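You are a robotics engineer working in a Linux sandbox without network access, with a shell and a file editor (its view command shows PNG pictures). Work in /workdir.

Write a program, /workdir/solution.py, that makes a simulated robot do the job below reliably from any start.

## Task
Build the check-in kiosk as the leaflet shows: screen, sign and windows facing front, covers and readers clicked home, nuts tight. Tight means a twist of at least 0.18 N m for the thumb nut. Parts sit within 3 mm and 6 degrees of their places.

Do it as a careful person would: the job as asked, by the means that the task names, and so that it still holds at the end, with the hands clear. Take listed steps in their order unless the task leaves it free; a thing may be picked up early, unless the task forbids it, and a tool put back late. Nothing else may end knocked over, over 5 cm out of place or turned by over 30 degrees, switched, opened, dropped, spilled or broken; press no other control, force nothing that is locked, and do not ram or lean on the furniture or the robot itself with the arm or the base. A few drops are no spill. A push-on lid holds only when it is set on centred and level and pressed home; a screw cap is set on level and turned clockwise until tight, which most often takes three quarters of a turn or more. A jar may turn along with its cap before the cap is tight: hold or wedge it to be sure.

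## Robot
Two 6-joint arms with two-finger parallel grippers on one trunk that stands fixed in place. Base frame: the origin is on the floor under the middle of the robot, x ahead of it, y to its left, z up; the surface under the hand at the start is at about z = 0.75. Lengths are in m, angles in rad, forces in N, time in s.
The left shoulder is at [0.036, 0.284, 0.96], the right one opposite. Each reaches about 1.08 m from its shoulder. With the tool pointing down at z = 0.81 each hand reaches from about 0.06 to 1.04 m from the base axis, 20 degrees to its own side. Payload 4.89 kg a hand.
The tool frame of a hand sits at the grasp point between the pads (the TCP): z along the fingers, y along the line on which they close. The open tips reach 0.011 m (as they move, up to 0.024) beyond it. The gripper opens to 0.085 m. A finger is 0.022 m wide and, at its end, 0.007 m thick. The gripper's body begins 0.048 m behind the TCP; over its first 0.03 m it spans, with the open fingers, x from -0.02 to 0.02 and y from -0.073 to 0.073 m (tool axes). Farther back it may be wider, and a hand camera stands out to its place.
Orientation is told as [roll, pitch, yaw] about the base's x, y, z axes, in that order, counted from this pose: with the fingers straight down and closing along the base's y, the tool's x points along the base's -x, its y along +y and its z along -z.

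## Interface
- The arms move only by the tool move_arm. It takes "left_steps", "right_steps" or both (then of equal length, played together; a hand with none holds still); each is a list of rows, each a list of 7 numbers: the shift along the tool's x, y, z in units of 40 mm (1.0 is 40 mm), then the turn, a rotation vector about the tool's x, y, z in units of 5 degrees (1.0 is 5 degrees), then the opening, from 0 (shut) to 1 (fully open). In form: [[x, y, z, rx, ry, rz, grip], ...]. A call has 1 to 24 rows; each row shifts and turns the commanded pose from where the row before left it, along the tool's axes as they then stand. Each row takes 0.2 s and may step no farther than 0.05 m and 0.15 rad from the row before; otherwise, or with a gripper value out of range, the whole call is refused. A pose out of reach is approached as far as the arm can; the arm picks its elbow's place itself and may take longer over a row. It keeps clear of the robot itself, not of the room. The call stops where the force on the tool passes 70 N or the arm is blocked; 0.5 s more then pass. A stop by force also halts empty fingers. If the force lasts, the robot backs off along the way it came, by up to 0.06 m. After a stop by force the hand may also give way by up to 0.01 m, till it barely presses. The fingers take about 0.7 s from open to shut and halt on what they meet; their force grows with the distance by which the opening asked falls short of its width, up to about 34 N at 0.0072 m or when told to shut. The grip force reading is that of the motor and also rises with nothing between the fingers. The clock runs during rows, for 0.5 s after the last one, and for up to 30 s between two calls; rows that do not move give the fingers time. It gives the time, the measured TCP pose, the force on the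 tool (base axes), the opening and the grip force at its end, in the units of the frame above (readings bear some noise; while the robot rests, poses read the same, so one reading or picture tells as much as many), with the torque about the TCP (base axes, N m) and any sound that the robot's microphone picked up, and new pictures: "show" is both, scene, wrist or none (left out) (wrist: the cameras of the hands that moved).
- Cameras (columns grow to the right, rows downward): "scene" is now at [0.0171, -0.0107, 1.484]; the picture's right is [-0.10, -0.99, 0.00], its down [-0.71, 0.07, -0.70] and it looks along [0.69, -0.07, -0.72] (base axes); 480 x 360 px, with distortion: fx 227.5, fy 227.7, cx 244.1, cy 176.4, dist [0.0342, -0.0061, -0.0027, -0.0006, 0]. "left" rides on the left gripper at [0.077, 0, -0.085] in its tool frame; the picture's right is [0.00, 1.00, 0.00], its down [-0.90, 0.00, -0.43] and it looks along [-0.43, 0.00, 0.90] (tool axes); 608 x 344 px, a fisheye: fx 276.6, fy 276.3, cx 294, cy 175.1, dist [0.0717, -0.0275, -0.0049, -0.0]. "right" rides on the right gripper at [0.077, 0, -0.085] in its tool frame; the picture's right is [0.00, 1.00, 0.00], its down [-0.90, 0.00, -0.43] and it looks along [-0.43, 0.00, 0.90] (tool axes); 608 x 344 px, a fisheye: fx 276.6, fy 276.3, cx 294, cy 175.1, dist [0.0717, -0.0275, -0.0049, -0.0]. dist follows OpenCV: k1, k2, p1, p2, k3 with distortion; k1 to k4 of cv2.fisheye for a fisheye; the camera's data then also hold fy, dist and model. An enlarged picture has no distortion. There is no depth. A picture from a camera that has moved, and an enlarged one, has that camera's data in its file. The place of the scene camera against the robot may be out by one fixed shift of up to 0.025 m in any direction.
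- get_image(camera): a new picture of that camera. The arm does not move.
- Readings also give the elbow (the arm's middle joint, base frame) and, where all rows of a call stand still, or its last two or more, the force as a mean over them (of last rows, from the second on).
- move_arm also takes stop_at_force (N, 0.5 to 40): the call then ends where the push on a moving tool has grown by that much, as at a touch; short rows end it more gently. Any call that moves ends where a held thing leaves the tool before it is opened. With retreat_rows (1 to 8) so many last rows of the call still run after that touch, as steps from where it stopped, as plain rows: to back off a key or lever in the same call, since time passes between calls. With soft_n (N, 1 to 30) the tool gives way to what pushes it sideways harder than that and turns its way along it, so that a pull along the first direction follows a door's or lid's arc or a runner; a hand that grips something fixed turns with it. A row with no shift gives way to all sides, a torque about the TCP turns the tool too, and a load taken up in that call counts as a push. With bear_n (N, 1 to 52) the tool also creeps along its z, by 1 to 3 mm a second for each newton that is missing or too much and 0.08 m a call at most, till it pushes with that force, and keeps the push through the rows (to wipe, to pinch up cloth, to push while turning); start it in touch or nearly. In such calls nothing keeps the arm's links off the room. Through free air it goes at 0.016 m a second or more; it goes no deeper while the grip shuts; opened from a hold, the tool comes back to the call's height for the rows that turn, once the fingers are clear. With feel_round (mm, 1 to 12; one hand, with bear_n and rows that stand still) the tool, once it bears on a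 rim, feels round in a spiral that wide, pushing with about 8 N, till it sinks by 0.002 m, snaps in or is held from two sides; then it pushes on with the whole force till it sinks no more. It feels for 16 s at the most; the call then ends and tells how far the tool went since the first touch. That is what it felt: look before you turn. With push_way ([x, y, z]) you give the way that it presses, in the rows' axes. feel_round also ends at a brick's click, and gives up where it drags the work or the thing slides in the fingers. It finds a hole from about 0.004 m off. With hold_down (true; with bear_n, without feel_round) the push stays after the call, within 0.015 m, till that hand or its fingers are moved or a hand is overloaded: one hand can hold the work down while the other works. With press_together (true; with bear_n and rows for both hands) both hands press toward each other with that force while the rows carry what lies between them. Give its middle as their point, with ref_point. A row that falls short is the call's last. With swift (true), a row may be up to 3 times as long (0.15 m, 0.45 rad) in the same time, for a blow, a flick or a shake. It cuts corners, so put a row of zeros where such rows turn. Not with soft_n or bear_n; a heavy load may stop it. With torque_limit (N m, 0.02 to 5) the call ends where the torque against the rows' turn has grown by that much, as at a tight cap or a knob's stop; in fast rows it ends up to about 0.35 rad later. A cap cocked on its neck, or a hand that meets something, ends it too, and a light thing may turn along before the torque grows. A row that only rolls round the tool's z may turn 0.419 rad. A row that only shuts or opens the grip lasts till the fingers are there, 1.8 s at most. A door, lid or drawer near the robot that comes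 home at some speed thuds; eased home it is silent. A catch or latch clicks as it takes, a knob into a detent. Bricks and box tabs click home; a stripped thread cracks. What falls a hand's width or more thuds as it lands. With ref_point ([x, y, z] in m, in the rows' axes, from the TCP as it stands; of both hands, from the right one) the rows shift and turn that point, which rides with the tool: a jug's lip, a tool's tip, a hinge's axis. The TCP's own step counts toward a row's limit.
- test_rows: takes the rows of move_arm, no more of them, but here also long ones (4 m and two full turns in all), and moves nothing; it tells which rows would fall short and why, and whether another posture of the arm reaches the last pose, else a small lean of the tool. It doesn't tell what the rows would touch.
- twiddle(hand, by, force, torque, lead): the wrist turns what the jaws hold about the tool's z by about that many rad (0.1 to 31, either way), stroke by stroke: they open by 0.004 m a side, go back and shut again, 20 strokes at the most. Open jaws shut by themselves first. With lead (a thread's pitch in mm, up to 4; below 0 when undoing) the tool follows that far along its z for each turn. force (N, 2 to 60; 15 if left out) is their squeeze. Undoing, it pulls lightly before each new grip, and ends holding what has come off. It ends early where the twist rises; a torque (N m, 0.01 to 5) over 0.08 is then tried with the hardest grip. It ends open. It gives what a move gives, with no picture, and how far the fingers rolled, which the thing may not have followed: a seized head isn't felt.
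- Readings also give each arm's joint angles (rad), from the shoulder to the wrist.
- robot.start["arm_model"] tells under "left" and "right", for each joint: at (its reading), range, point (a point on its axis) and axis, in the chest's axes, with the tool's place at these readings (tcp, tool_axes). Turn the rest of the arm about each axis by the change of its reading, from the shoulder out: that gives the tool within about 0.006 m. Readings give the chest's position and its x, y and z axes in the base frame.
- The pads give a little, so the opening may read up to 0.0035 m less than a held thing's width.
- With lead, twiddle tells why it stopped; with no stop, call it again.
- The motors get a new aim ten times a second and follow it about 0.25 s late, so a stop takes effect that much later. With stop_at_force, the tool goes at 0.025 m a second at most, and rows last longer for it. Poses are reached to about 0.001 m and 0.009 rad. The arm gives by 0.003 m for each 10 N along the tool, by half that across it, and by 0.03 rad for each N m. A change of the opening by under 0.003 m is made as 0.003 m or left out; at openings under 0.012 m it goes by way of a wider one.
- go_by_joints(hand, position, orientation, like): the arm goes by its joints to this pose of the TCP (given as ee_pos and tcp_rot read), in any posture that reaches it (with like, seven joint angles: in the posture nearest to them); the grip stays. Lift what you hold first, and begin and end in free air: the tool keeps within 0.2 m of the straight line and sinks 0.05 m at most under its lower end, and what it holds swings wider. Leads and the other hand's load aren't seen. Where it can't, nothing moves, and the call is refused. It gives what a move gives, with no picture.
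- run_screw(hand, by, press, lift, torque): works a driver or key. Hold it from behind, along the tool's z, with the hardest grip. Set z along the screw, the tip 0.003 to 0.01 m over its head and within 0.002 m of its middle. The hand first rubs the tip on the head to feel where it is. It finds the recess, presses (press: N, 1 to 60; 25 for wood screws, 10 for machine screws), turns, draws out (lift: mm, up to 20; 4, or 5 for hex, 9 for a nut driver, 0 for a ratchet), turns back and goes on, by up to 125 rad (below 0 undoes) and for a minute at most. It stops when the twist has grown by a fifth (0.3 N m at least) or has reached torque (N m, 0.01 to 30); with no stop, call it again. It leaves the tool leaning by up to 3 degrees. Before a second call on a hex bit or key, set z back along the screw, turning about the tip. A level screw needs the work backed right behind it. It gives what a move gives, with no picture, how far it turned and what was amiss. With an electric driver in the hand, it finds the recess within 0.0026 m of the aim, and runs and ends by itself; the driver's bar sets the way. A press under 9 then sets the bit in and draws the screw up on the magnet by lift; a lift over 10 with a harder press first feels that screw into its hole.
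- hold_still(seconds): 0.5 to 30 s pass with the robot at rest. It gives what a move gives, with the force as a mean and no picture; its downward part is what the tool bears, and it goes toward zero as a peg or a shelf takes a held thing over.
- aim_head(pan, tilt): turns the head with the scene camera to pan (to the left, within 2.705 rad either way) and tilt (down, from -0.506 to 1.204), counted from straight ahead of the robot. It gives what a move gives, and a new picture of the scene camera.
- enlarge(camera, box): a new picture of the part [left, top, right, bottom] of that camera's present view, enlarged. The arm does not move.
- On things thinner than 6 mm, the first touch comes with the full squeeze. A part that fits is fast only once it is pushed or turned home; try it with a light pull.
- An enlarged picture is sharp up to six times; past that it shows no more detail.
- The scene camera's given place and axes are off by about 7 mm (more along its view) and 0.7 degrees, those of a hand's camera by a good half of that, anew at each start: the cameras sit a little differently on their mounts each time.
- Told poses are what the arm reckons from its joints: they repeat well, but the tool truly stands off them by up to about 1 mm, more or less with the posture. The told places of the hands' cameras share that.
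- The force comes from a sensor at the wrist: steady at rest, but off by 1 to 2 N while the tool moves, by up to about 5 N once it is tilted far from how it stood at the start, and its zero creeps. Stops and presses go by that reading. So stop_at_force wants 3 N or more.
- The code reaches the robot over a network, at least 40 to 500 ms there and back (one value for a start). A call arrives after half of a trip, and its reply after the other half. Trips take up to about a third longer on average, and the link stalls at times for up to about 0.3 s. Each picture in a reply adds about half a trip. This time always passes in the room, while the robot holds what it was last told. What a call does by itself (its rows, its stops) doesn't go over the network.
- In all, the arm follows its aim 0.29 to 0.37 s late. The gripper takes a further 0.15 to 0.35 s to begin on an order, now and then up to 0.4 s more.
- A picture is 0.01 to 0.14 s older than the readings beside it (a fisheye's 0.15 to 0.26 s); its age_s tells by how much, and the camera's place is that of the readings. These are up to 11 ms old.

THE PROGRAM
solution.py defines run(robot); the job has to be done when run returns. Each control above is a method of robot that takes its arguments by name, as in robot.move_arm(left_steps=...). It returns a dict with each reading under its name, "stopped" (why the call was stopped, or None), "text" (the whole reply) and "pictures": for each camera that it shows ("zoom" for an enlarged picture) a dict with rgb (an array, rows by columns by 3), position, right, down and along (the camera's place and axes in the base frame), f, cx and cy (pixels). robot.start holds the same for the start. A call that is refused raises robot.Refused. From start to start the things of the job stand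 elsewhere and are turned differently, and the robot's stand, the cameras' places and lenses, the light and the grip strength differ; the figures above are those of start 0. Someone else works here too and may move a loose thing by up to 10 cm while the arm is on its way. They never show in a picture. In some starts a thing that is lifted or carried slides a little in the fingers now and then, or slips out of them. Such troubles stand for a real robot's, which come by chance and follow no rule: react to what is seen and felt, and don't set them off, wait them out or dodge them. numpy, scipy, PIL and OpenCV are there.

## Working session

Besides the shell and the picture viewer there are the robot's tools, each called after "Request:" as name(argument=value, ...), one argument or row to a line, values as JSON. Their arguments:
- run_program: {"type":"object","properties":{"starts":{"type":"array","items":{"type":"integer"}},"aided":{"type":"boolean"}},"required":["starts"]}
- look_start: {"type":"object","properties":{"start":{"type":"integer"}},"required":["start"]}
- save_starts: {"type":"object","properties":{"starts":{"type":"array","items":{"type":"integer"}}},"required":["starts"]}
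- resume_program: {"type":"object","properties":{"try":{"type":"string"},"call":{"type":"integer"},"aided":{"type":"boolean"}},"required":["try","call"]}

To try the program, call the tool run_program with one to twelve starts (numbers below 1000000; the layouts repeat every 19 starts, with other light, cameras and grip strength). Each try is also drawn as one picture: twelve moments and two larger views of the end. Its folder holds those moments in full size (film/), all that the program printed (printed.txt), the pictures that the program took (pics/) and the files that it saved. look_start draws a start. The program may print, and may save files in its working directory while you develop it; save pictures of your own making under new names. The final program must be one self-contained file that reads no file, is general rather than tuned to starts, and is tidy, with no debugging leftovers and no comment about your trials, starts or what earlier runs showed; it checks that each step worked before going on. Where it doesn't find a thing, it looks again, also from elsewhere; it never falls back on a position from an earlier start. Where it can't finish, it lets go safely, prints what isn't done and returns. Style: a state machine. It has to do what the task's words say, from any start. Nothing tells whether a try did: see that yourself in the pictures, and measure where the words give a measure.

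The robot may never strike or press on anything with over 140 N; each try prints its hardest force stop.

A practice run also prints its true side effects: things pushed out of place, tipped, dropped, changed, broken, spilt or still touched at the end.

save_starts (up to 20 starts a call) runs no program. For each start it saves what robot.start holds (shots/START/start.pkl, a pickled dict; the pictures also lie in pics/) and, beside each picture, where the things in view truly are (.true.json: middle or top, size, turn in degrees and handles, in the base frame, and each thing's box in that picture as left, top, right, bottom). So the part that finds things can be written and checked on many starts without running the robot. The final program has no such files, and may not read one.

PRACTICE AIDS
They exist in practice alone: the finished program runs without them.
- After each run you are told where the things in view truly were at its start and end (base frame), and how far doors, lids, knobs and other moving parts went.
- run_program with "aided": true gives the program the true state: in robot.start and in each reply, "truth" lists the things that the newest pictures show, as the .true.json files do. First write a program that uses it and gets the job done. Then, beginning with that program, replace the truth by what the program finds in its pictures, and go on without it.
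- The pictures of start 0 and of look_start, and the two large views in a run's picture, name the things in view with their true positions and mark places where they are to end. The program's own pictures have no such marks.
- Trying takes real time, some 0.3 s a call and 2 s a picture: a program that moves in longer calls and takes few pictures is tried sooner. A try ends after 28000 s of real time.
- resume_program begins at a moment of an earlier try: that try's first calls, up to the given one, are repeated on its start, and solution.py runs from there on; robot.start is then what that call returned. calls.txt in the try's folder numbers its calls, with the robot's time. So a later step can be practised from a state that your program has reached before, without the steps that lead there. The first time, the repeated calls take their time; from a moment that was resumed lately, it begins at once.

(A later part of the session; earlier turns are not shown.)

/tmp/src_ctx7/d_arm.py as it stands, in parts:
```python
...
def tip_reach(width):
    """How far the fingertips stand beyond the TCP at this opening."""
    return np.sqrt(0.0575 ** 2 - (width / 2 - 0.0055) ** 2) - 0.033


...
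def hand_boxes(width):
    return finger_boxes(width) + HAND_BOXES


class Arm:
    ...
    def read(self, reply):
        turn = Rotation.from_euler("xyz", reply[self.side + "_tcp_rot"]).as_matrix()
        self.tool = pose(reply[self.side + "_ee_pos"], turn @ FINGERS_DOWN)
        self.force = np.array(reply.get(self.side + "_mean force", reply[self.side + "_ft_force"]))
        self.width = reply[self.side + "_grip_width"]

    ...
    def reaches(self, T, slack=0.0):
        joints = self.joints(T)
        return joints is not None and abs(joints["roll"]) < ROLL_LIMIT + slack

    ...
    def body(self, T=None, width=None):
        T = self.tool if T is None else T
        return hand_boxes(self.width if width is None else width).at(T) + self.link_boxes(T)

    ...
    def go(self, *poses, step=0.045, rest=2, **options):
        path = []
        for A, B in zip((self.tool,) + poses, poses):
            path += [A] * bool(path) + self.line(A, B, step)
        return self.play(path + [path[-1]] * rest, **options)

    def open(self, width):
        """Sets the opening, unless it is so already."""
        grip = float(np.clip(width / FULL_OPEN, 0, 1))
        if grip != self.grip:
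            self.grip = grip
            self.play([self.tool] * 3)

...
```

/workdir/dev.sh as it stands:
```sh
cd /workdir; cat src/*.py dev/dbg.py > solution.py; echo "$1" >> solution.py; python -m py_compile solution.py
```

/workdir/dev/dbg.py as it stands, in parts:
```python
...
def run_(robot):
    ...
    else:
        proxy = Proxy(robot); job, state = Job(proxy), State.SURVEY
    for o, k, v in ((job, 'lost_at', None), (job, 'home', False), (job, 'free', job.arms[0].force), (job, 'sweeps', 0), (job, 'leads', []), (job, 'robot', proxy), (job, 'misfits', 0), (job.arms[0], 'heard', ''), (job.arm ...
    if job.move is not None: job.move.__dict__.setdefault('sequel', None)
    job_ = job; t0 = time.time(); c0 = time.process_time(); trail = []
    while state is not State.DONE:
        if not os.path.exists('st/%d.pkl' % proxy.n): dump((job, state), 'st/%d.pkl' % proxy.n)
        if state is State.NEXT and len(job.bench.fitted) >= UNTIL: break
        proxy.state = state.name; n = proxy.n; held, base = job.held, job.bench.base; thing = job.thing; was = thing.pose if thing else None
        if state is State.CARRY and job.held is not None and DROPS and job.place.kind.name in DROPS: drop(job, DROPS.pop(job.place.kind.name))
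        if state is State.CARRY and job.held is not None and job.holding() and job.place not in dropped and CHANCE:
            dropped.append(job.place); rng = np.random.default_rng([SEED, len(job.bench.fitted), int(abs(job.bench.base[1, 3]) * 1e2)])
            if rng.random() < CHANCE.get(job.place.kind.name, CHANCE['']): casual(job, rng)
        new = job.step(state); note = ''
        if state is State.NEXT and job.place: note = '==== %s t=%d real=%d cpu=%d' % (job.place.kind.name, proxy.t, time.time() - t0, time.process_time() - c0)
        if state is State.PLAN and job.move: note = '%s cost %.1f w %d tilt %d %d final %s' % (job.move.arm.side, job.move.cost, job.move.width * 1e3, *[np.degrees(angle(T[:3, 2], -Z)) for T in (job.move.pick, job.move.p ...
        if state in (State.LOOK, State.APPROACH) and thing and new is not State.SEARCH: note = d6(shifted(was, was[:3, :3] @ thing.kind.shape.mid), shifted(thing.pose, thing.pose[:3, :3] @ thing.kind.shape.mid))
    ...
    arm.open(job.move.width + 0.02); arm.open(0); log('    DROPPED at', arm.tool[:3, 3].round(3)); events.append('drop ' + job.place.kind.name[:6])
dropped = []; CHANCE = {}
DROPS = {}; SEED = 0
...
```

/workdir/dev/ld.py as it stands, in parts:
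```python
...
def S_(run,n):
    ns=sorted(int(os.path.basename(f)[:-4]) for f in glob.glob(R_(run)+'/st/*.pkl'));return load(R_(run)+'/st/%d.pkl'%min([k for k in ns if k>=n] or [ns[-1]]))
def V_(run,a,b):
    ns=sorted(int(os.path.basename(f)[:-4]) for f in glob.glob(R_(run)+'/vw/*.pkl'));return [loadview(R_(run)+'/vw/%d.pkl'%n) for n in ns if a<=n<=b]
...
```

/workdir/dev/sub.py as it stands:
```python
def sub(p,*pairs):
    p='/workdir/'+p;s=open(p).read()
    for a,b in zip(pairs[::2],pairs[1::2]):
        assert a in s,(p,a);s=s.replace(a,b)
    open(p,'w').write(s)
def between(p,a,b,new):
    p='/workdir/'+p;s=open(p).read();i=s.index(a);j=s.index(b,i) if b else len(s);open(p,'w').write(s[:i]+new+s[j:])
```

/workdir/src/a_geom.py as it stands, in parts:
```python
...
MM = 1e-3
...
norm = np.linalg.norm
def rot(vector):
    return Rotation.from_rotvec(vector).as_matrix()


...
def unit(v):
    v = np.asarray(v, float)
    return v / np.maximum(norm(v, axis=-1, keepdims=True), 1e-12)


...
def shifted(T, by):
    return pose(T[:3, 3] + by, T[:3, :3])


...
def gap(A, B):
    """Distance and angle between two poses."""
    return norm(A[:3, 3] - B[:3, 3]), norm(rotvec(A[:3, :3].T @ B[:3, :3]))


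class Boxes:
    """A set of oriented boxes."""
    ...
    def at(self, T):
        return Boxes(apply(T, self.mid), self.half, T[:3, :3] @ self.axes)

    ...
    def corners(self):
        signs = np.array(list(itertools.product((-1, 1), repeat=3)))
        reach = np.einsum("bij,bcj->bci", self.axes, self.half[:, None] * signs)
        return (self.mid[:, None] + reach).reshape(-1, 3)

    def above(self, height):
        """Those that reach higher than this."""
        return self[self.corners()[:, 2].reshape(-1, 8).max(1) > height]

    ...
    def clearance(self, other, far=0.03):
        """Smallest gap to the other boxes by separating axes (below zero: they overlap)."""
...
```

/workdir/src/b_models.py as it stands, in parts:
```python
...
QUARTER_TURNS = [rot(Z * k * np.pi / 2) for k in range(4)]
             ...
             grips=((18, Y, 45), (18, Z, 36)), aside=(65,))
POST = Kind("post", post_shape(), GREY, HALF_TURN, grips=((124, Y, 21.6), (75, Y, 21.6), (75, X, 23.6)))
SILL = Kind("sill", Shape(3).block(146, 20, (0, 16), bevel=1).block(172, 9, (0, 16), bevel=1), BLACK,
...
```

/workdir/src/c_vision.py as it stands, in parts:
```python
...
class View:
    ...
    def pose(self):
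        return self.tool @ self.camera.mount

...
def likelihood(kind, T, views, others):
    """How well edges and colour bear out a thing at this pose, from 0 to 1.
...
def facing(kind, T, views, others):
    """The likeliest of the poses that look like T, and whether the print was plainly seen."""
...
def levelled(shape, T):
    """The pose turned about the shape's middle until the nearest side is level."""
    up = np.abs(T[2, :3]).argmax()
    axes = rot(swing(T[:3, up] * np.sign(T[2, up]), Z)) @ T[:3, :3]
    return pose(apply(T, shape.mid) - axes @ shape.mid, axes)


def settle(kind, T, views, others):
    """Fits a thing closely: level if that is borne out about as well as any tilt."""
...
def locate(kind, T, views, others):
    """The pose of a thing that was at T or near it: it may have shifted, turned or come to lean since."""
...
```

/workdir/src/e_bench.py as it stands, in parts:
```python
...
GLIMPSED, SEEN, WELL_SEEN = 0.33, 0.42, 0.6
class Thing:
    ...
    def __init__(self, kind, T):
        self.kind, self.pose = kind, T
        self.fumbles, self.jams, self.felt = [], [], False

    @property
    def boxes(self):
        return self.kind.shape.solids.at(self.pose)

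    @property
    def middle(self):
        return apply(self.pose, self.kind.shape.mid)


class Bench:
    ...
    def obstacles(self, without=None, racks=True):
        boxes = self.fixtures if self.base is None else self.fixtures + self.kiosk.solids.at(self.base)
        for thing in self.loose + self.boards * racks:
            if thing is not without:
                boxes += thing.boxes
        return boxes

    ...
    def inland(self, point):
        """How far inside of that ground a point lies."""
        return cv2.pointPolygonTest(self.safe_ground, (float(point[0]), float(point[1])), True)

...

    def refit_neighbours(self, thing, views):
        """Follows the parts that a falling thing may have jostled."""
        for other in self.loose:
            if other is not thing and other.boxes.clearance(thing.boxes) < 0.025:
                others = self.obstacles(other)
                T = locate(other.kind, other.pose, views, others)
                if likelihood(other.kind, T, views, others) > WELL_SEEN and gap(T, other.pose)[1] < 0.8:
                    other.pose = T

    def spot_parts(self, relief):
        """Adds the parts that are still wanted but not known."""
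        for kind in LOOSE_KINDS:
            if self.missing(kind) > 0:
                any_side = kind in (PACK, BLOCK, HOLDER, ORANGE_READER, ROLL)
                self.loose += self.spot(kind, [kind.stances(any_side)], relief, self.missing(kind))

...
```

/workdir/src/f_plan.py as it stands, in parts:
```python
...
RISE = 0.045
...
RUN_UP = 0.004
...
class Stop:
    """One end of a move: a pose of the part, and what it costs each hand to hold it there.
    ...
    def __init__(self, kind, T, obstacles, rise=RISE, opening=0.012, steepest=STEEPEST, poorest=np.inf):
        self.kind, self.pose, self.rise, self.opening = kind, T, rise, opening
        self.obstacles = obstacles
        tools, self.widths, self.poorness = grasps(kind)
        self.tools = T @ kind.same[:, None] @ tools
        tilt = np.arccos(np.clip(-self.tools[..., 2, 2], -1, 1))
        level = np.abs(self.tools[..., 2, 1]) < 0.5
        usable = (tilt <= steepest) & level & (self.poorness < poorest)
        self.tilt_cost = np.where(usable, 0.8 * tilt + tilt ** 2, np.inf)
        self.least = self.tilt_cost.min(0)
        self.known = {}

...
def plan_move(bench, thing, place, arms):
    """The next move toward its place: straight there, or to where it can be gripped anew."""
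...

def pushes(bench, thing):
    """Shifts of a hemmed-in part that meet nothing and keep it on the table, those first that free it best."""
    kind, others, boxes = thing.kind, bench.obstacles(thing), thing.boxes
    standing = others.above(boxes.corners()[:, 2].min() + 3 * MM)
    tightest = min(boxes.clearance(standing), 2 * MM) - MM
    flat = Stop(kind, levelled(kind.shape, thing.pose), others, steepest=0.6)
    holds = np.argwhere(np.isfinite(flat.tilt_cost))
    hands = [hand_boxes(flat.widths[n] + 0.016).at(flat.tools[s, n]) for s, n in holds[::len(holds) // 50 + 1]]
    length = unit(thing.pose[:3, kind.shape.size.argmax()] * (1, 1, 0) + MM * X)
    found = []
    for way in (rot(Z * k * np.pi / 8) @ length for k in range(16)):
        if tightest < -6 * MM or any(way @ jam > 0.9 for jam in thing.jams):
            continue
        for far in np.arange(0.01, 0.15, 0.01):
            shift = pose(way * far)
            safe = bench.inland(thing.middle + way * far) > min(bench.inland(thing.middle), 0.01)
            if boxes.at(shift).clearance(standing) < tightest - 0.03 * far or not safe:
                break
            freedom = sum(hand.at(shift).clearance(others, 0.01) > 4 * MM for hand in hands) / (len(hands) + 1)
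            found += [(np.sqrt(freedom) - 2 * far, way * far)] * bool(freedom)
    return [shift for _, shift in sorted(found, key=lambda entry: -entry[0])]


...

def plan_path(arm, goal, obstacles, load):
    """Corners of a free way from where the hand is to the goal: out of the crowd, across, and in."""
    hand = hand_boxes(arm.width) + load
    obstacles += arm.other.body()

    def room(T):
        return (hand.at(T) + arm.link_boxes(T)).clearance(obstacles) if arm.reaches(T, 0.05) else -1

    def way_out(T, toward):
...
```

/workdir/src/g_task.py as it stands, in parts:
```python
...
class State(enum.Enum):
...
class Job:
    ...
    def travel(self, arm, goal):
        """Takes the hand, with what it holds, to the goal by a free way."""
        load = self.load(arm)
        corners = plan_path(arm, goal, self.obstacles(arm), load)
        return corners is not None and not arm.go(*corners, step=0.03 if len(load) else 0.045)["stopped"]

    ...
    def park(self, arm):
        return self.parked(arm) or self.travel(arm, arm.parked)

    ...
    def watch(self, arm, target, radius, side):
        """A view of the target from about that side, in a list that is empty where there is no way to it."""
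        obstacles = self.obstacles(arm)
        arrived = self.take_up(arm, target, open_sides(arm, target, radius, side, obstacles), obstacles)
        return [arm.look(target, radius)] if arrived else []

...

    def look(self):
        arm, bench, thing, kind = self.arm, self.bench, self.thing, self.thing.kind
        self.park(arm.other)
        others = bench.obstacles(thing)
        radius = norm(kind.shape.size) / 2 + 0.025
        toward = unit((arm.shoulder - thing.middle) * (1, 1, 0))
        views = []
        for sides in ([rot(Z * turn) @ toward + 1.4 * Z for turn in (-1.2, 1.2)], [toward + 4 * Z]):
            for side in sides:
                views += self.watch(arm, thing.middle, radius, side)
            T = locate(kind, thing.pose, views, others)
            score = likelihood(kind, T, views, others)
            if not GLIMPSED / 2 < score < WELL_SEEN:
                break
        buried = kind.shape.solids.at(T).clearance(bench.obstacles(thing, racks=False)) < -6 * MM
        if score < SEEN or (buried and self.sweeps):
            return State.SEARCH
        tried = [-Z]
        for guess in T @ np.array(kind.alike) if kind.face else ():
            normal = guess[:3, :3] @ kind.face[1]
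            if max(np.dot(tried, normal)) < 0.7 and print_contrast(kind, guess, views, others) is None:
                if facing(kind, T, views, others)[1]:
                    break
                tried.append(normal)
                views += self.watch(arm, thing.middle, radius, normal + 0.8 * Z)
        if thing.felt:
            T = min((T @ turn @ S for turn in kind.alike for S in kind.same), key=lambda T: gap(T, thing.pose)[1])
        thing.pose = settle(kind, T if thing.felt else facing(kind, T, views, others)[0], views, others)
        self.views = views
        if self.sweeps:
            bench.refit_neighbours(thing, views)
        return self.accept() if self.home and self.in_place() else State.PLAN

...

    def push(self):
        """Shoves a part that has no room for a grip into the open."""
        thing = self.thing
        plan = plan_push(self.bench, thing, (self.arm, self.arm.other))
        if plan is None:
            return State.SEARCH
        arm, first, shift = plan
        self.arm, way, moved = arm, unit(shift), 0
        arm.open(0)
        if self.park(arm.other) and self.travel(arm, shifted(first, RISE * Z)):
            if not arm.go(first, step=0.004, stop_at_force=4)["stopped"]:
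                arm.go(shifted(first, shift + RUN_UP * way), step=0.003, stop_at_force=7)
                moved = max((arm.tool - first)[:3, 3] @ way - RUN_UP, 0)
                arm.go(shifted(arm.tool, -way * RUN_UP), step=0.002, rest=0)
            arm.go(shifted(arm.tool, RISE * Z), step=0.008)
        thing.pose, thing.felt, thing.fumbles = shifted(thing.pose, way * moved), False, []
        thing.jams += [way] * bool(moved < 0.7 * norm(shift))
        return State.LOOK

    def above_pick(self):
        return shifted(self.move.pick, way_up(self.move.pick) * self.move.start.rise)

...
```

```bash
cd /workdir; cat > /tmp/e13.py <<'EOF'
exec(open('/workdir/dev/sub.py').read())
between('src/f_plan.py','def pushes(','def plan_path','''def free_shifts(bench, thing):
    """Shifts of a part over the table that at most graze other things."""
    boxes = thing.boxes
    standing = bench.obstacles(thing).above(boxes.corners()[:, 2].min() + 3 * MM)
    tightest = min(boxes.clearance(standing), 2 * MM) - MM
    length = unit(thing.pose[:3, thing.kind.shape.size.argmax()] * (1, 1, 0) + MM * X)
    for way in (rot(Z * k * np.pi / 8) @ length for k in range(16)):
        if tightest < -6 * MM or any(way @ jam > 0.9 for jam in thing.jams):
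            continue
        for far in np.arange(0.01, 0.15, 0.01):
            safe = bench.inland(thing.middle + way * far) > min(bench.inland(thing.middle), 0.01)
            if not safe or boxes.at(pose(way * far)).clearance(standing) < tightest - 0.03 * far:
                break
            yield way * far


def pushes(bench, thing):
    """Shifts of a hemmed-in part or of a neighbour, those first that make most room for a grip on it."""
    flat = Stop(thing.kind, levelled(thing.kind.shape, thing.pose), Boxes(), steepest=0.6)
    holds = np.argwhere(np.isfinite(flat.tilt_cost))
    hands = [hand_boxes(flat.widths[n] + 0.016).at(flat.tools[s, n]) for s, n in holds[::len(holds) // 60 + 1]]

    def freedom(mover, shift):
        before, mover.pose = mover.pose, shifted(mover.pose, shift)
        others, mover.pose = bench.obstacles(thing), before
        return sum(hand.at(pose(shift * (mover is thing))).clearance(others, 0.01) > 4 * MM for hand in hands)

    now, found = freedom(thing, 0 * Z), []
    for mover in [thing] + bench.neighbours(thing):
        for shift in free_shifts(bench, mover):
            gain = freedom(mover, shift) - now
            found += [(np.sqrt(gain / len(hands)) - 2 * norm(shift), mover, shift)] if gain > 0 else []
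    return [entry[1:] for entry in sorted(found, key=lambda entry: -entry[0])]


def plan_push(bench, thing, arms):
    """The part to push, its shift, the hand for it and that hand's pose with the shut fingers just behind it."""
    hand = hand_boxes(0)
    for mover, shift in pushes(bench, thing)[:80]:
        others, boxes, way = bench.obstacles(mover), mover.boxes, unit(shift)
        heights = boxes.corners()[:, 2]
        heights = heights.min() + 2.5 * MM, mover.middle[2] - 4 * MM, heights.max() - 7 * MM
        stroke = np.r_[np.linspace(RISE * Z, 0 * Z, 3), np.linspace(0 * Z, shift + RUN_UP * way, 8)]
        for lean, z, turn in itertools.product((0, 0.4, -0.4), heights, QUARTER_TURNS):
            axes = rot(np.cross(Z, way) * lean) @ np.c_[way, np.cross(way, Z), -Z] @ turn
            first = pose((*mover.middle[:2], z), axes) @ pose(-tip_reach(0) * Z)
            while (room := hand.at(first).clearance(boxes)) < RUN_UP:
                first = shifted(first, way * min(room - RUN_UP, -MM))
            for arm in arms:
                poses = (shifted(first, by) for by in stroke)
                if all(arm.reaches(T, -0.1) and arm.body(T, 0).clearance(others) > MM for T in poses):
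                    return mover, shift, arm, first
    return None


''')
sub('src/f_plan.py','np.abs(self.tools[..., 2, 1]) < 0.5','np.abs(self.tools[..., 2, 1]) < 0.72')
sub('src/b_models.py','grips=((124, Y, 21.6), (75, Y, 21.6), (75, X, 23.6)))','grips=((124, Y, 21.6), (75, Y, 21.6), (75, X, 23.6)),\n            makeshift=((45, Y, 21.6), (45, X, 23.6), (124, X, 23.6)))')
between('src/e_bench.py','    def refit_neighbours','    def spot_parts','''    def neighbours(self, thing):
        return [other for other in self.loose if other is not thing and other.boxes.clearance(thing.boxes) < 0.025]

    def refit(self, thing, views):
        """Follows a part that may have been jostled, if the views show it well."""
        others = self.obstacles(thing)
        T = locate(thing.kind, thing.pose, views, others)
        if likelihood(thing.kind, T, views, others) > WELL_SEEN and gap(T, thing.pose)[1] < 0.8:
            thing.pose = T

''')
between('src/g_task.py','    def look(self):','        tried = [-Z]','''    def pair_of_views(self, thing):
        toward = unit((self.arm.shoulder - thing.middle) * (1, 1, 0))
        return [view for turn in (-1.2, 1.2)
                for view in self.watch(self.arm, thing.middle, thing.radius, rot(Z * turn) @ toward + 1.4 * Z)]

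    def look(self):
        arm, bench, thing, kind = self.arm, self.bench, self.thing, self.thing.kind
        self.park(arm.other)
        others, views = bench.obstacles(thing), self.pair_of_views(thing)
        T = locate(kind, thing.pose, views, others)
        if GLIMPSED / 2 < likelihood(kind, T, views, others) < WELL_SEEN:
            views += self.watch(arm, thing.middle, thing.radius, Z)
            T = locate(kind, thing.pose, views, others)
        buried = kind.shape.solids.at(T).clearance(bench.obstacles(thing, racks=False)) < -6 * MM
        if likelihood(kind, T, views, others) < SEEN or (buried and self.sweeps):
            return State.SEARCH
''')
sub('src/g_task.py','self.watch(arm, thing.middle, radius, normal + 0.8 * Z)','self.watch(arm, thing.middle, thing.radius, normal + 0.8 * Z)',
'''        if self.sweeps:
            bench.refit_neighbours(thing, views)
''','''        for other in bench.neighbours(thing) if self.sweeps else ():
            bench.refit(other, views)
''')
sub('src/e_bench.py','''        self.fumbles, self.jams, self.felt = [], [], False
''','''        self.fumbles, self.jams, self.felt = [], [], False

    @property
    def radius(self):
        """How much a picture of it has to take in."""
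        return norm(self.kind.shape.size) / 2 + 0.025
''')
between('src/g_task.py','    def push(self):','    def above_pick','''    def push(self):
        """Makes room for a grip by shoving the part or a neighbour."""
        plan = plan_push(self.bench, self.thing, (self.arm, self.arm.other))
        if plan is None:
            return State.SEARCH
        mover, shift, arm, first = plan
        self.arm, way, moved = arm, unit(shift), 0
        arm.open(0)
        if self.park(arm.other) and self.travel(arm, shifted(first, RISE * Z)):
            if not arm.go(first, step=0.004, stop_at_force=4)["stopped"]:
                arm.go(shifted(first, shift + RUN_UP * way), step=0.003, stop_at_force=7)
                moved = max((arm.tool - first)[:3, 3] @ way - RUN_UP, 0)
                arm.go(shifted(arm.tool, -way * RUN_UP), step=0.002, rest=0)
            arm.go(shifted(arm.tool, RISE * Z), step=0.008)
        mover.pose, mover.felt, self.thing.fumbles = shifted(mover.pose, way * moved), False, []
        mover.jams += [way] * bool(moved < 0.7 * norm(shift))
        if mover is not self.thing:
            self.bench.refit(mover, self.pair_of_views(mover))
        return State.LOOK

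''')
EOF
python /tmp/e13.py; ./dev.sh "RESUME=[(('026_start16',696),13),(('026_start10',266),5)]"; cat > /tmp/t.py <<'EOF'
exec(open('/workdir/dev/ld.py').read())
for run,a,c in ((28,285,291),(28,419,424),(27,283,287)):
    job,st=S_(run,a);b=job.bench;th=job.thing;k=th.kind;sh=k.shape;o=b.obstacles(th);views=V_(run,a+1,c);t=time.time()
    T=settle(k,facing(k,locate(k,th.pose,views,o),views,o)[0],views,o);th.pose=T
    for x in b.neighbours(th): b.refit(x,views)
    t=time.time();m,f=plan_move(b,job.thing,job.place,(job.arm,job.arm.other));print(m and (m.cost,m.width),f,time.time()-t)
    d=plan_push(b,job.thing,(job.arm,job.arm.other));print(d and (d[0].kind.name,d[1],d[2].side,d[3][:3,3]),time.time()-t)
    if d:
        d[0].pose=shifted(d[0].pose,d[1]);m,f=plan_move(b,job.thing,job.place,(job.arm,job.arm.other));print(m and (m.cost,m.width),f,time.time()-t)
EOF
OMP_NUM_THREADS=1 python /tmp/t.py
```

```text
None False 12.732058048248291
('rail', array([0.001, 0.06 , 0.   ]), 'left', array([0.551, 0.089, 0.798])) 14.519447803497314
None False 22.60003924369812
None False 8.611375570297241
('post', array([0.001, 0.12 , 0.   ]), 'left', array([0.575, 0.096, 0.786])) 9.242068767547607
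(np.float64(8.345007688471837), np.float64(0.023600000000000003)) False 18.204686641693115
(np.float64(1.2968171066579544), np.float64(0.0216)) False 5.6854188442230225
('post', array([0.002, 0.13 , 0.   ]), 'right', array([0.581, 0.085, 0.786])) 6.302520990371704
(np.float64(2.7536714534806936), np.float64(0.0216)) True 6.399492979049683
```

```bash
cd /workdir; python - <<'EOF'
exec(open('/workdir/dev/sub.py').read())
sub('src/f_plan.py','''        for lean, z, turn in itertools.product((0, 0.4, -0.4), heights, QUARTER_TURNS):
''','''        for lean, aside, z, turn in itertools.product((0, 0.4, -0.4), (0, 3 * MM, -3 * MM), heights, QUARTER_TURNS):
''','''first = pose((*mover.middle[:2], z), axes) @''','''first = pose((*mover.middle[:2], z) + aside * np.cross(Z, way), axes) @''')
EOF
./dev.sh "RESUME=[(('026_start16',696),13),(('026_start10',266),5)]"; OMP_NUM_THREADS=1 python /tmp/t.py
```

```text
None False 12.803558349609375
('rail', array([0.001, 0.06 , 0.   ]), 'left', array([0.551, 0.089, 0.798])) 17.070367097854614
None False 24.808394193649292
None False 8.288928985595703
('post', array([0.001, 0.12 , 0.   ]), 'left', array([0.575, 0.096, 0.786])) 8.879904985427856
(np.float64(8.345007688471837), np.float64(0.023600000000000003)) False 17.752588272094727
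(np.float64(1.2968171066579544), np.float64(0.0216)) False 5.622380256652832
('post', array([0.002, 0.13 , 0.   ]), 'right', array([0.581, 0.085, 0.786])) 6.220797300338745
(np.float64(2.7536714534806936), np.float64(0.0216)) True 6.323012828826904
```

Request:
resume_program(
  try="026_start10",
  call=266,
  aided=true,
)

```text
start 10: the program ran to its end; ended at 795 s after 64 calls; force stops 0; side effects: none; picture: runs/030_start10/film.png
truly, at the start (base frame, m): kiosk base middle [0.595, -0.075, 0.772], turned -104.0 degrees; ballast block middle [0.427, -0.509, 0.774], turned 156.0 degrees; ballast block middle [0.405, -0.227, 0.765], turned -160.0 degrees; power pack middle [0.602, -0.502, 0.774], turned 59.0 degrees; frame post middle [0.615, 0.308, 0.845], turned -90.0 degrees; frame post middle [0.615, 0.116, 0.845], turned -90.0 degrees; tablet sill middle [0.5, 0.212, 0.767], turned -90.0 degrees; check-in tablet middle [0.68, 0.212, 0.811], turned -90.0 degrees; frame rail middle [0.553, 0.212, 0.769], turned -90.0 degrees; header sign middle [0.615, 0.212, 0.782], turned -90.0 degrees; label roll middle [0.527, -0.522, 0.773], turned 22.0 degrees; stylus holder middle [0.834, -0.41, 0.77], turned -161.0 degrees; stylus middle [0.667, -0.337, 0.806], turned -90.0 degrees; ballast cover middle [0.435, 0.212, 0.777], turned -90.0 degrees; thumb nut middle [0.443, -0.372, 0.766], turned -90.0 degrees; thumb nut middle [0.461, -0.444, 0.766], turned -145.0 degrees
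truly, at the end (base frame, m): kiosk base middle [0.595, -0.075, 0.772], turned -104.0 degrees; frame post middle [0.615, 0.308, 0.845], turned -90.0 degrees; frame post middle [0.617, 0.014, 0.85], turned -104.0 degrees; tablet sill middle [0.5, 0.212, 0.767], turned -90.0 degrees; check-in tablet middle [0.68, 0.212, 0.811], turned -90.0 degrees; frame rail middle [0.55, 0.212, 0.769], turned -93.0 degrees; header sign middle [0.619, 0.212, 0.782], turned -90.0 degrees; label roll middle [0.527, -0.522, 0.773], turned 22.0 degrees; stylus holder middle [0.834, -0.41, 0.77], turned -161.0 degrees; stylus middle [0.667, -0.337, 0.806], turned -90.0 degrees; ballast cover middle [0.661, -0.091, 0.782], turned -104.0 degrees; thumb nut middle [0.443, -0.372, 0.766], turned -90.0 degrees; thumb nut middle [0.461, -0.444, 0.766], turned -145.0 degrees; printer cover middle [0.589, -0.412, 0.779], turned -90.0 degrees; card reader middle [0.589, -0.33, 0.784], turned -90.0 degrees; ticket scanner middle [0.686, -0.271, 0.769], turned 34.0 degrees
[]
[]
END t=795 real=139 cpu=59
```

```bash
cd /workdir; cut -c1-170 runs/030_start10/log.txt | head -70
```

```text
266 LOOK 
271 SEARCH found [0.582 0.19  0.773] up [-1.    -0.003  0.   ]
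283 LOOK [-0.2  0.1 -1. ] [-0.   0.2 -0. ]
287 PLAN left cost 1.3 w 21 tilt 0 0 final False
287 APPROACH [ 0.1  0.1 -0.1] [-0.  0.  0.]
290 GRASP 
293 LIFT 
294 CARRY 
    follow 0.79>0.83/274 [ 0.1 -0.2 -0.2] [ 0.  -0.2 -0.1] kiosk 0.48/21
    #298 move stop_at_force=3 h=1.2 F=[-0.3  0.4 -1.3] M=[-0.07 -0.08  0.04] w=22.1 11 (left hand): TOUCH's line, as far along as the tool got 
295 LAY_DOWN 
300 LOOK [ 0.1 -0.1 -0.9] [-0.2 -0.  -0. ]
305 PLAN left cost 2.9 w 21 tilt 44 44 final True
305 APPROACH [-0.   0.1  0. ] [ 0. -0.  0.]
308 GRASP 
311 LIFT 
312 CARRY 
    follow 0.76>0.77/242 0.69>0.70/345 [-0.2  0.  -0.2] [0.1 0.2 0.2] kiosk 0.71/523 0.78/348
    follow 0.81>0.81/104 0.60>0.71/344 [ 0.2 -0.1 -0.5] [-0.1 -0.3  0.1] kiosk 0.77/86 0.77/324
314 ALIGN  base [ 0.   1.2 -0.8] [-0.  -0.  -0.1]
    #323 move  h=24.0 F=[ 0.5 -1.4 -2.6] M=[-0.03  0.06 -0.06] w=22.1  
322 ENTER 
    #324 move stop_at_force=8 h=1.9 F=[ 0.6 -1.3 -2.6] M=[-0.04  0.08 -0.09] w=22.1  
    #325 move bear_n=20 h=0.2 F=[-1.5 -0.6 15.7] M=[-0.19  0.22 -0.06] w=22.1  
323 PRESS 
325 RELEASE 
    in_place True [0.3 0.1 0.3] [ 0.1  0.  -0.8]
327 CHECK  base [-0.4 -0.2  0.1] [-0.  0. -0.]
```

```bash
cd /workdir; python - <<'EOF'
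exec(open('/workdir/dev/sub.py').read())
sub('dev/dbg.py',"        proxy.state = state.name; n = proxy.n;","        if state.name in FORCE: state = State[FORCE.pop(state.name)]\n        proxy.state = state.name; n = proxy.n;","dropped = []; CHANCE = {}","dropped = []; CHANCE = {}; FORCE = {}")
EOF
./dev.sh "RESUME=[(('026_start16',696),13),(('026_start10',266),5)];FORCE={'PLAN':'PUSH'}"
```

```text
(no output)
```

Request:
resume_program(
  try="026_start10",
  call=266,
  aided=true,
)

```text
start 10: the program ran to its end; ended at 800 s after 62 calls; force stops 0; side effects: none; picture: runs/031_start10/film.png
truly, at the start (base frame, m): kiosk base middle [0.595, -0.075, 0.772], turned -104.0 degrees; ballast block middle [0.427, -0.509, 0.774], turned 156.0 degrees; ballast block middle [0.405, -0.227, 0.765], turned -160.0 degrees; power pack middle [0.602, -0.502, 0.774], turned 59.0 degrees; frame post middle [0.615, 0.308, 0.845], turned -90.0 degrees; frame post middle [0.615, 0.116, 0.845], turned -90.0 degrees; tablet sill middle [0.5, 0.212, 0.767], turned -90.0 degrees; check-in tablet middle [0.68, 0.212, 0.811], turned -90.0 degrees; frame rail middle [0.553, 0.212, 0.769], turned -90.0 degrees; header sign middle [0.615, 0.212, 0.782], turned -90.0 degrees; label roll middle [0.527, -0.522, 0.773], turned 22.0 degrees; stylus holder middle [0.834, -0.41, 0.77], turned -161.0 degrees; stylus middle [0.667, -0.337, 0.806], turned -90.0 degrees; ballast cover middle [0.435, 0.212, 0.777], turned -90.0 degrees; thumb nut middle [0.443, -0.372, 0.766], turned -90.0 degrees; thumb nut middle [0.461, -0.444, 0.766], turned -145.0 degrees
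truly, at the end (base frame, m): kiosk base middle [0.595, -0.075, 0.772], turned -104.0 degrees; frame post middle [0.615, 0.308, 0.845], turned -90.0 degrees; frame post middle [0.617, 0.014, 0.85], turned -104.0 degrees; tablet sill middle [0.5, 0.212, 0.767], turned -90.0 degrees; check-in tablet middle [0.68, 0.212, 0.811], turned -90.0 degrees; frame rail middle [0.551, 0.212, 0.769], turned -90.0 degrees; header sign middle [0.619, 0.212, 0.782], turned -90.0 degrees; label roll middle [0.527, -0.522, 0.773], turned 22.0 degrees; stylus holder middle [0.834, -0.41, 0.77], turned -161.0 degrees; stylus middle [0.667, -0.337, 0.806], turned -90.0 degrees; ballast cover middle [0.661, -0.091, 0.782], turned -104.0 degrees; thumb nut middle [0.443, -0.372, 0.766], turned -90.0 degrees; thumb nut middle [0.461, -0.444, 0.766], turned -145.0 degrees; printer cover middle [0.589, -0.412, 0.779], turned -90.0 degrees; card reader middle [0.589, -0.33, 0.784], turned -90.0 degrees; ticket scanner middle [0.686, -0.271, 0.769], turned 34.0 degrees
[]
[]
END t=800 real=139 cpu=60
```

```bash
cd /workdir; cut -c1-170 runs/031_start10/log.txt | grep -v follow | head -50
```

```text
266 LOOK 
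273 SEARCH found [0.585 0.19  0.772] up [-1.    -0.002 -0.003]
285 LOOK [-0.1  0.1 -0.6] [0.2 0.1 0. ]
    #290 move  h=nan F=[-0.5 -0.7  1.5] M=[ 0.01 -0.07 -0.01] w=0.0  
    #291 move  h=nan F=[-0.2 -0.3  0.1] M=[ 0.02 -0.07  0.01] w=0.0  
    #292 move stop_at_force=4 h=nan F=[-0.2 -0.4  0.2] M=[ 0.01 -0.05  0.01] w=0.0  
    #293 move stop_at_force=7 h=nan F=[ 0.1 -0.9  0.1] M=[0.05 0.   0.02] w=0.0  
    #294 move stop_at_force=7 h=nan F=[-0.2 -1.4  0.6] M=[0.   0.01 0.  ] w=0.0  
    #295 move  h=nan F=[ 0.2 -0.1  0.4] M=[-0.01  0.01  0.01] w=0.0  
    #296 move  h=nan F=[-0.5 -0.5 -0.1] M=[ 0.09 -0.06 -0.01] w=0.0  
289 PUSH 
296 LOOK [-0.9 -2.7 -0.1] [ 0.  -0.   0.9]
302 PLAN left cost 2.8 w 21 tilt 44 44 final True
302 APPROACH [-0.1  0.1  0.3] [ 0. -0. -0.]
306 GRASP 
309 LIFT 
310 CARRY 
312 ALIGN  base [ 0.1  1.2 -0.8] [ 0.  -0.  -0.1]
    #321 move  h=24.2 F=[ 1.3 -0.7 -2.6] M=[-0.06 -0.08 -0.05] w=22.1  
320 ENTER 
    #322 move stop_at_force=8 h=2.6 F=[ 1.  -0.6 -2.7] M=[-0.03  0.02 -0.07] w=22.1  
    #323 move bear_n=20 h=0.1 F=[-1.2 -0.6 15.5] M=[-0.3   0.17 -0.1 ] w=22.1  
321 PRESS 
323 RELEASE 
    in_place True [-0.  -0.1 -0.2] [ 0.  -0.1 -0.6]
325 CHECK  base [-0.  -0.2  0.1] [-0.   0.   0.1]
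```

```bash
cd /workdir; ./dev.sh ''
```

```text
(no output)
```

Request:
run_program(
  starts=[19,20,22,24,27,36],
  aided=true,
)

```text
start 19: the program did not end by itself; ended at 265 s after 152 calls; force stops 0; side effects: kiosk battery is still touched; picture: runs/032_start19/film.png
truly, at the start (base frame, m): kiosk base middle [0.702, -0.128, 0.772], turned -177.0 degrees; ballast block middle [0.646, -0.625, 0.765], turned -55.0 degrees; ballast block middle [0.714, -0.477, 0.774], turned 105.0 degrees; power pack middle [0.561, -0.276, 0.772], turned 31.0 degrees; frame post middle [0.765, 0.308, 0.845], turned -90.0 degrees; frame post middle [0.765, 0.116, 0.845], turned -90.0 degrees; tablet sill middle [0.612, 0.381, 0.758], turned 163.0 degrees; check-in tablet middle [0.83, 0.212, 0.811], turned -90.0 degrees; frame rail middle [0.703, 0.212, 0.769], turned -90.0 degrees; header sign middle [0.765, 0.212, 0.782], turned -90.0 degrees; label roll middle [0.724, -0.567, 0.764], turned 51.0 degrees; stylus holder middle [0.874, -0.294, 0.761], turned -165.0 degrees; stylus middle [0.794, -0.323, 0.806], turned -88.0 degrees; ballast cover middle [0.598, 0.179, 0.777], turned -107.0 degrees; thumb nut middle [0.571, -0.364, 0.766], turned -88.0 degrees; thumb nut middle [0.556, -0.424, 0.766], turned -116.0 degrees
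truly, at the end (base frame, m): kiosk base middle [0.752, -0.055, 0.772], turned -177.0 degrees; ballast block middle [0.646, -0.625, 0.765], turned -55.0 degrees; ballast block middle [0.714, -0.477, 0.774], turned 105.0 degrees; power pack middle [0.706, -0.197, 0.816], turned 3.0 degrees; frame post middle [0.765, 0.308, 0.845], turned -90.0 degrees; frame post middle [0.765, 0.116, 0.845], turned -90.0 degrees; tablet sill middle [0.612, 0.381, 0.758], turned 163.0 degrees; check-in tablet middle [0.83, 0.212, 0.811], turned -90.0 degrees; frame rail middle [0.703, 0.212, 0.769], turned -90.0 degrees; header sign middle [0.765, 0.212, 0.782], turned -90.0 degrees; label roll middle [0.724, -0.567, 0.764], turned 51.0 degrees; stylus holder middle [0.874, -0.294, 0.761], turned -165.0 degrees; stylus middle [0.794, -0.323, 0.806], turned -88.0 degrees; ballast cover middle [0.598, 0.179, 0.777], turned -107.0 degrees; thumb nut middle [0.571, -0.364, 0.766], turned -88.0 degrees; thumb nut middle [0.556, -0.424, 0.766], turned -116.0 degrees

start 20: the program ran to its end; ended at 2175 s after 747 calls; force stops 0; side effects: none; picture: runs/032_start20/film.png
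truly, at the start (base frame, m): kiosk base middle [0.702, 0.069, 0.772], turned -95.0 degrees; ballast block middle [0.523, -0.026, 0.765], turned 16.0 degrees; ballast block middle [0.632, -0.41, 0.769], turned 46.0 degrees; power pack middle [0.478, -0.299, 0.765], turned 73.0 degrees; frame post middle [0.715, 0.458, 0.845], turned -90.0 degrees; frame post middle [0.715, 0.266, 0.845], turned -90.0 degrees; tablet sill middle [0.6, 0.362, 0.767], turned -90.0 degrees; check-in tablet middle [0.78, 0.362, 0.811], turned -90.0 degrees; frame rail middle [0.653, 0.362, 0.769], turned -90.0 degrees; header sign middle [0.715, 0.362, 0.782], turned -90.0 degrees; label roll middle [0.51, -0.101, 0.764], turned -46.0 degrees; stylus holder middle [0.72, -0.113, 0.77], turned -18.0 degrees; stylus middle [0.767, -0.187, 0.806], turned -90.0 degrees; ballast cover middle [0.535, 0.362, 0.777], turned -90.0 degrees; thumb nut middle [0.543, -0.222, 0.766], turned -90.0 degrees; thumb nut middle [0.543, -0.302, 0.766], turned -90.0 degrees
truly, at the end (base frame, m): kiosk base middle [0.702, 0.069, 0.772], turned -95.0 degrees; ballast block middle [0.776, 0.133, 0.779], turned 86.0 degrees; ballast block middle [0.764, -0.006, 0.779], turned 86.0 degrees; power pack middle [0.77, 0.063, 0.779], turned 85.0 degrees; frame post middle [0.695, -0.023, 0.85], turned 85.0 degrees; frame post middle [0.71, 0.161, 0.85], turned -95.0 degrees; tablet sill middle [0.702, 0.069, 0.8], turned 85.0 degrees; check-in tablet middle [0.702, 0.069, 0.86], turned -95.0 degrees; frame rail middle [0.701, 0.069, 0.924], turned 86.0 degrees; header sign middle [0.702, 0.069, 0.949], turned -94.0 degrees; label roll middle [0.644, 0.168, 0.783], turned -72.0 degrees; stylus holder middle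 [0.628, -0.025, 0.784], turned -95.0 degrees; stylus middle [0.629, -0.025, 0.815], turned -114.0 degrees; ballast cover middle [0.77, 0.064, 0.782], turned 85.0 degrees; thumb nut middle [0.71, 0.161, 0.933], turned -105.0 degrees; thumb nut middle [0.695, -0.023, 0.933], turned -75.0 degrees
['374 rail LO PL AP GR LI CA AL TH PR BA AL TH PR RE CH ']
['212 OFF ballast cover [ 0.1 -1.6  2.9] tilt 0/0', '300 OFF sill [ 0.6 -0.9  2.3] tilt 0/1', '341 OFF tablet [-0.2 -1.4  2.4] tilt 0/0', '344 OFF tablet [-0.9 -1.6  2.1] tilt 0/1', '412 OFF rail [ 0.1 -0.5  3.5] tilt 0/1', '415 OFF rail [ 0.1 -0.7  3.5] tilt 0/0']
END t=2174 real=1844 cpu=237

start 22: the program ran to its end; ended at 736 s after 373 calls; force stops 0; side effects: none; picture: runs/032_start22/film.png
truly, at the start (base frame, m): kiosk base middle [0.742, -0.027, 0.772], turned -100.0 degrees; ballast block middle [0.632, -0.503, 0.765], turned -80.0 degrees; ballast block middle [0.739, -0.384, 0.774], turned -21.0 degrees; power pack middle [0.53, -0.223, 0.765], turned 84.0 degrees; frame post middle [0.765, 0.408, 0.845], turned -90.0 degrees; frame post middle [0.765, 0.216, 0.845], turned -90.0 degrees; tablet sill middle [0.524, 0.209, 0.758], turned 92.0 degrees; check-in tablet middle [0.83, 0.312, 0.811], turned -90.0 degrees; frame rail middle [0.703, 0.312, 0.769], turned -90.0 degrees; header sign middle [0.765, 0.312, 0.782], turned -90.0 degrees; label roll middle [0.576, -0.084, 0.764], turned 43.0 degrees; stylus holder middle [0.894, -0.375, 0.77], turned 157.0 degrees; stylus middle [0.817, -0.237, 0.806], turned -90.0 degrees; ballast cover middle [0.585, 0.312, 0.777], turned -90.0 degrees; thumb nut middle [0.61, -0.274, 0.766], turned -171.0 degrees; thumb nut middle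 [0.593, -0.352, 0.766], turned -90.0 degrees
truly, at the end (base frame, m): kiosk base middle [0.742, -0.027, 0.772], turned -100.0 degrees; ballast block middle [0.798, -0.107, 0.779], turned 80.0 degrees; ballast block middle [0.821, 0.031, 0.779], turned 81.0 degrees; power pack middle [0.81, -0.038, 0.779], turned 80.0 degrees; frame post middle [0.765, 0.408, 0.845], turned -90.0 degrees; frame post middle [0.765, 0.216, 0.845], turned -90.0 degrees; tablet sill middle [0.524, 0.209, 0.758], turned 92.0 degrees; check-in tablet middle [0.83, 0.312, 0.811], turned -90.0 degrees; frame rail middle [0.703, 0.312, 0.769], turned -90.0 degrees; header sign middle [0.765, 0.312, 0.782], turned -90.0 degrees; label roll middle [0.576, -0.084, 0.764], turned 43.0 degrees; stylus holder middle [0.894, -0.375, 0.77], turned 157.0 degrees; stylus middle [0.817, -0.237, 0.806], turned -90.0 degrees; ballast cover middle [0.585, 0.312, 0.777], turned -90.0 degrees; thumb nut middle [0.61, -0.274, 0.766], turned -171.0 degrees; thumb nut middle [0.593, -0.352, 0.766], turned -90.0 degrees
Not done: ballast cover, post, post, sill, tablet, rail, thumb nut, thumb nut, sign, stylus holder, label roll, orange reader, blue reader, printer cover, stylus
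[]
[]
END t=735 real=1008 cpu=244

start 24: the program ran to its end; ended at 2023 s after 724 calls; force stops 0; side effects: none; picture: runs/032_start24/film.png
truly, at the start (base frame, m): kiosk base middle [0.676, -0.044, 0.772], turned -91.0 degrees; ballast block middle [0.524, -0.084, 0.765], turned -35.0 degrees; ballast block middle [0.487, -0.228, 0.769], turned -85.0 degrees; power pack middle [0.591, -0.516, 0.769], turned -110.0 degrees; frame post middle [0.715, 0.358, 0.845], turned -90.0 degrees; frame post middle [0.715, 0.166, 0.845], turned -90.0 degrees; tablet sill middle [0.585, 0.231, 0.767], turned 92.0 degrees; check-in tablet middle [0.78, 0.262, 0.811], turned -90.0 degrees; frame rail middle [0.649, 0.234, 0.769], turned 82.0 degrees; header sign middle [0.715, 0.262, 0.782], turned -90.0 degrees; label roll middle [0.649, -0.525, 0.764], turned -105.0 degrees; stylus holder middle [0.732, -0.218, 0.77], turned 40.0 degrees; stylus middle [0.767, -0.287, 0.806], turned -90.0 degrees; ballast cover middle [0.535, 0.262, 0.777], turned -90.0 degrees; thumb nut middle [0.543, -0.322, 0.766], turned -90.0 degrees; thumb nut middle [0.533, -0.384, 0.766], turned -60.0 degrees
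truly, at the end (base frame, m): kiosk base middle [0.676, -0.044, 0.772], turned -91.0 degrees; ballast block middle [0.746, 0.024, 0.779], turned 89.0 degrees; ballast block middle [0.743, -0.116, 0.779], turned -91.0 degrees; power pack middle [0.745, -0.046, 0.779], turned 89.0 degrees; frame post middle [0.674, -0.136, 0.85], turned 88.0 degrees; frame post middle [0.679, 0.047, 0.85], turned -92.0 degrees; tablet sill middle [0.676, -0.044, 0.8], turned 89.0 degrees; check-in tablet middle [0.676, -0.044, 0.86], turned -91.0 degrees; frame rail middle [0.677, -0.045, 0.924], turned -91.0 degrees; header sign middle [0.677, -0.045, 0.949], turned -91.0 degrees; label roll middle [0.613, 0.052, 0.783], turned -69.0 degrees; stylus holder middle [0.608, -0.142, 0.784], turned -91.0 degrees; stylus middle [0.608, -0.142, 0.816], turned -103.0 degrees; ballast cover middle [0.744, -0.046, 0.782], turned -91.0 degrees; thumb nut middle [0.679, 0.047, 0.933], turned -65.0 degrees; thumb nut middle [0.674, -0.136, 0.933], turned -90.0 degrees
['557 orange reader LO PL AP GR LI CA LA LO SE LO PL AP GR LI CA AL EN PR RE CH ']
[]
END t=2022 real=1825 cpu=279

start 27: the program ran to its end; ended at 2483 s after 811 calls; force stops 0; side effects: none; picture: runs/032_start27/film.png
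truly, at the start (base frame, m): kiosk base middle [0.615, -0.027, 0.772], turned 25.0 degrees; ballast block middle [0.592, -0.219, 0.77], turned 78.0 degrees; ballast block middle [0.436, -0.211, 0.765], turned 163.0 degrees; power pack middle [0.461, -0.458, 0.774], turned -165.0 degrees; frame post middle [0.665, 0.358, 0.845], turned -90.0 degrees; frame post middle [0.665, 0.166, 0.845], turned -90.0 degrees; tablet sill middle [0.557, 0.288, 0.767], turned -97.0 degrees; check-in tablet middle [0.73, 0.262, 0.811], turned -90.0 degrees; frame rail middle [0.603, 0.262, 0.769], turned -90.0 degrees; header sign middle [0.665, 0.262, 0.782], turned -90.0 degrees; label roll middle [0.566, -0.476, 0.773], turned -65.0 degrees; stylus holder middle [0.754, -0.225, 0.77], turned 152.0 degrees; stylus middle [0.717, -0.287, 0.806], turned -90.0 degrees; ballast cover middle [0.485, 0.262, 0.777], turned -90.0 degrees; thumb nut middle [0.493, -0.322, 0.766], turned -90.0 degrees; thumb nut middle [0.493, -0.402, 0.766], turned -90.0 degrees
truly, at the end (base frame, m): kiosk base middle [0.615, -0.027, 0.772], turned 25.0 degrees; ballast block middle [0.651, 0.065, 0.779], turned 25.0 degrees; ballast block middle [0.524, 0.005, 0.779], turned -156.0 degrees; frame post middle [0.699, 0.011, 0.85], turned -156.0 degrees; frame post middle [0.532, -0.066, 0.85], turned 25.0 degrees; tablet sill middle [0.615, -0.027, 0.8], turned -155.0 degrees; check-in tablet middle [0.615, -0.027, 0.86], turned 25.0 degrees; frame rail middle [0.615, -0.027, 0.924], turned 25.0 degrees; header sign middle [0.615, -0.027, 0.949], turned 25.0 degrees; stylus holder middle [0.734, -0.045, 0.784], turned 25.0 degrees; stylus middle [0.734, -0.044, 0.816], turned 16.0 degrees; ballast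 cover middle [0.587, 0.035, 0.782], turned 25.0 degrees; thumb nut middle [0.532, -0.066, 0.933], turned -119.0 degrees; thumb nut middle [0.699, 0.011, 0.933], turned -91.0 degrees; printer cover middle [0.558, -0.126, 0.784], turned 25.0 degrees; card reader middle [0.623, -0.096, 0.788], turned 25.0 degrees
['160 ballast block LO PL AP GR LI CA CA SE LO PL AP GR LI CA AL EN PR RE CH ', '427 thumb nut LO PL AP LO SE LO PL AP GR LI CA AL EN TI CH ', '521 sign LO PL AP GR LI LO PL AP GR LI CA AL EN PR RE CH ', '627 orange reader LO PL AP GR LI CA LA LO PL AP GR LI CA CA LO SE LO PL AP GR LI CA AL EN PR RE CH ']
['176 MOVED ballast block [0.578, -0.247, 0.774] from [0.524, 0.005, 0.779]', '270 OFF post [0.3 0.6 2.6] tilt 0/0', '304 OFF post [0.6 0.3 2.5] tilt 0/0', '370 OFF tablet [ 1.  -1.3  3.3] tilt 0/1', '373 OFF tablet [ 1.1 -1.6  2.3] tilt 0/0', '435 MOVED thumb nut [0.576, -0.378, 0.766] from [0.493, -0.402, 0.766]', '797 OFF stylus [-3.4 -0.8 -0.3] tilt 0/0', '800 OFF stylus [-2.8 -0.8  0.9] tilt 1/1']
END t=2482 real=2086 cpu=332

start 36: the program ran to its end; ended at 2232 s after 727 calls; force stops 0; side effects: none; picture: runs/032_start36/film.png
truly, at the start (base frame, m): kiosk base middle [0.754, 0.002, 0.772], turned -88.0 degrees; ballast block middle [0.56, -0.03, 0.765], turned -171.0 degrees; ballast block middle [0.603, -0.084, 0.765], turned 0.0 degrees; power pack middle [0.528, -0.228, 0.769], turned 59.0 degrees; frame post middle [0.769, 0.397, 0.845], turned -90.0 degrees; frame post middle [0.768, 0.206, 0.845], turned -90.0 degrees; tablet sill middle [0.653, 0.302, 0.767], turned -90.0 degrees; check-in tablet middle [0.833, 0.301, 0.811], turned -90.0 degrees; frame rail middle [0.706, 0.302, 0.769], turned -90.0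 degrees; header sign middle [0.768, 0.301, 0.782], turned -90.0 degrees; label roll middle [0.628, -0.498, 0.764], turned 97.0 degrees; stylus holder middle [0.781, -0.23, 0.779], turned -57.0 degrees; stylus middle [0.817, -0.237, 0.806], turned -90.0 degrees; ballast cover middle [0.588, 0.303, 0.777], turned -90.0 degrees; thumb nut middle [0.593, -0.272, 0.766], turned -90.0 degrees; thumb nut middle [0.593, -0.352, 0.766], turned -90.0 degrees
truly, at the end (base frame, m): kiosk base middle [0.754, 0.002, 0.772], turned -89.0 degrees; ballast block middle [0.824, -0.066, 0.779], turned -89.0 degrees; ballast block middle [0.82, 0.074, 0.779], turned -89.0 degrees; power pack middle [0.822, 0.004, 0.779], turned 91.0 degrees; frame post middle [0.756, -0.09, 0.85], turned 91.0 degrees; frame post middle [0.751, 0.094, 0.85], turned -89.0 degrees; tablet sill middle [0.754, 0.003, 0.8], turned 91.0 degrees; check-in tablet middle [0.754, 0.003, 0.86], turned -88.0 degrees; frame rail middle [0.755, 0.002, 0.924], turned 91.0 degrees; header sign middle [0.755, 0.002, 0.949], turned -89.0 degrees; label roll middle [0.686, 0.095, 0.783], turned 119.0 degrees; stylus holder middle [0.691, -0.099, 0.784], turned -89.0 degrees; stylus middle [0.691, -0.1, 0.815], turned -107.0 degrees; ballast cover middle [0.822, 0.004, 0.782], turned 91.0 degrees; thumb nut middle [0.751, 0.094, 0.933], turned -111.0 degrees; thumb nut middle [0.756, -0.09, 0.933], turned -134.0 degrees
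['561 orange reader LO PL AP GR LI CA LA LO PL AP GR LI CA LA LO PL AP GR LI CA AL EN PR RE CH ']
[]
END t=2231 real=1831 cpu=250
```

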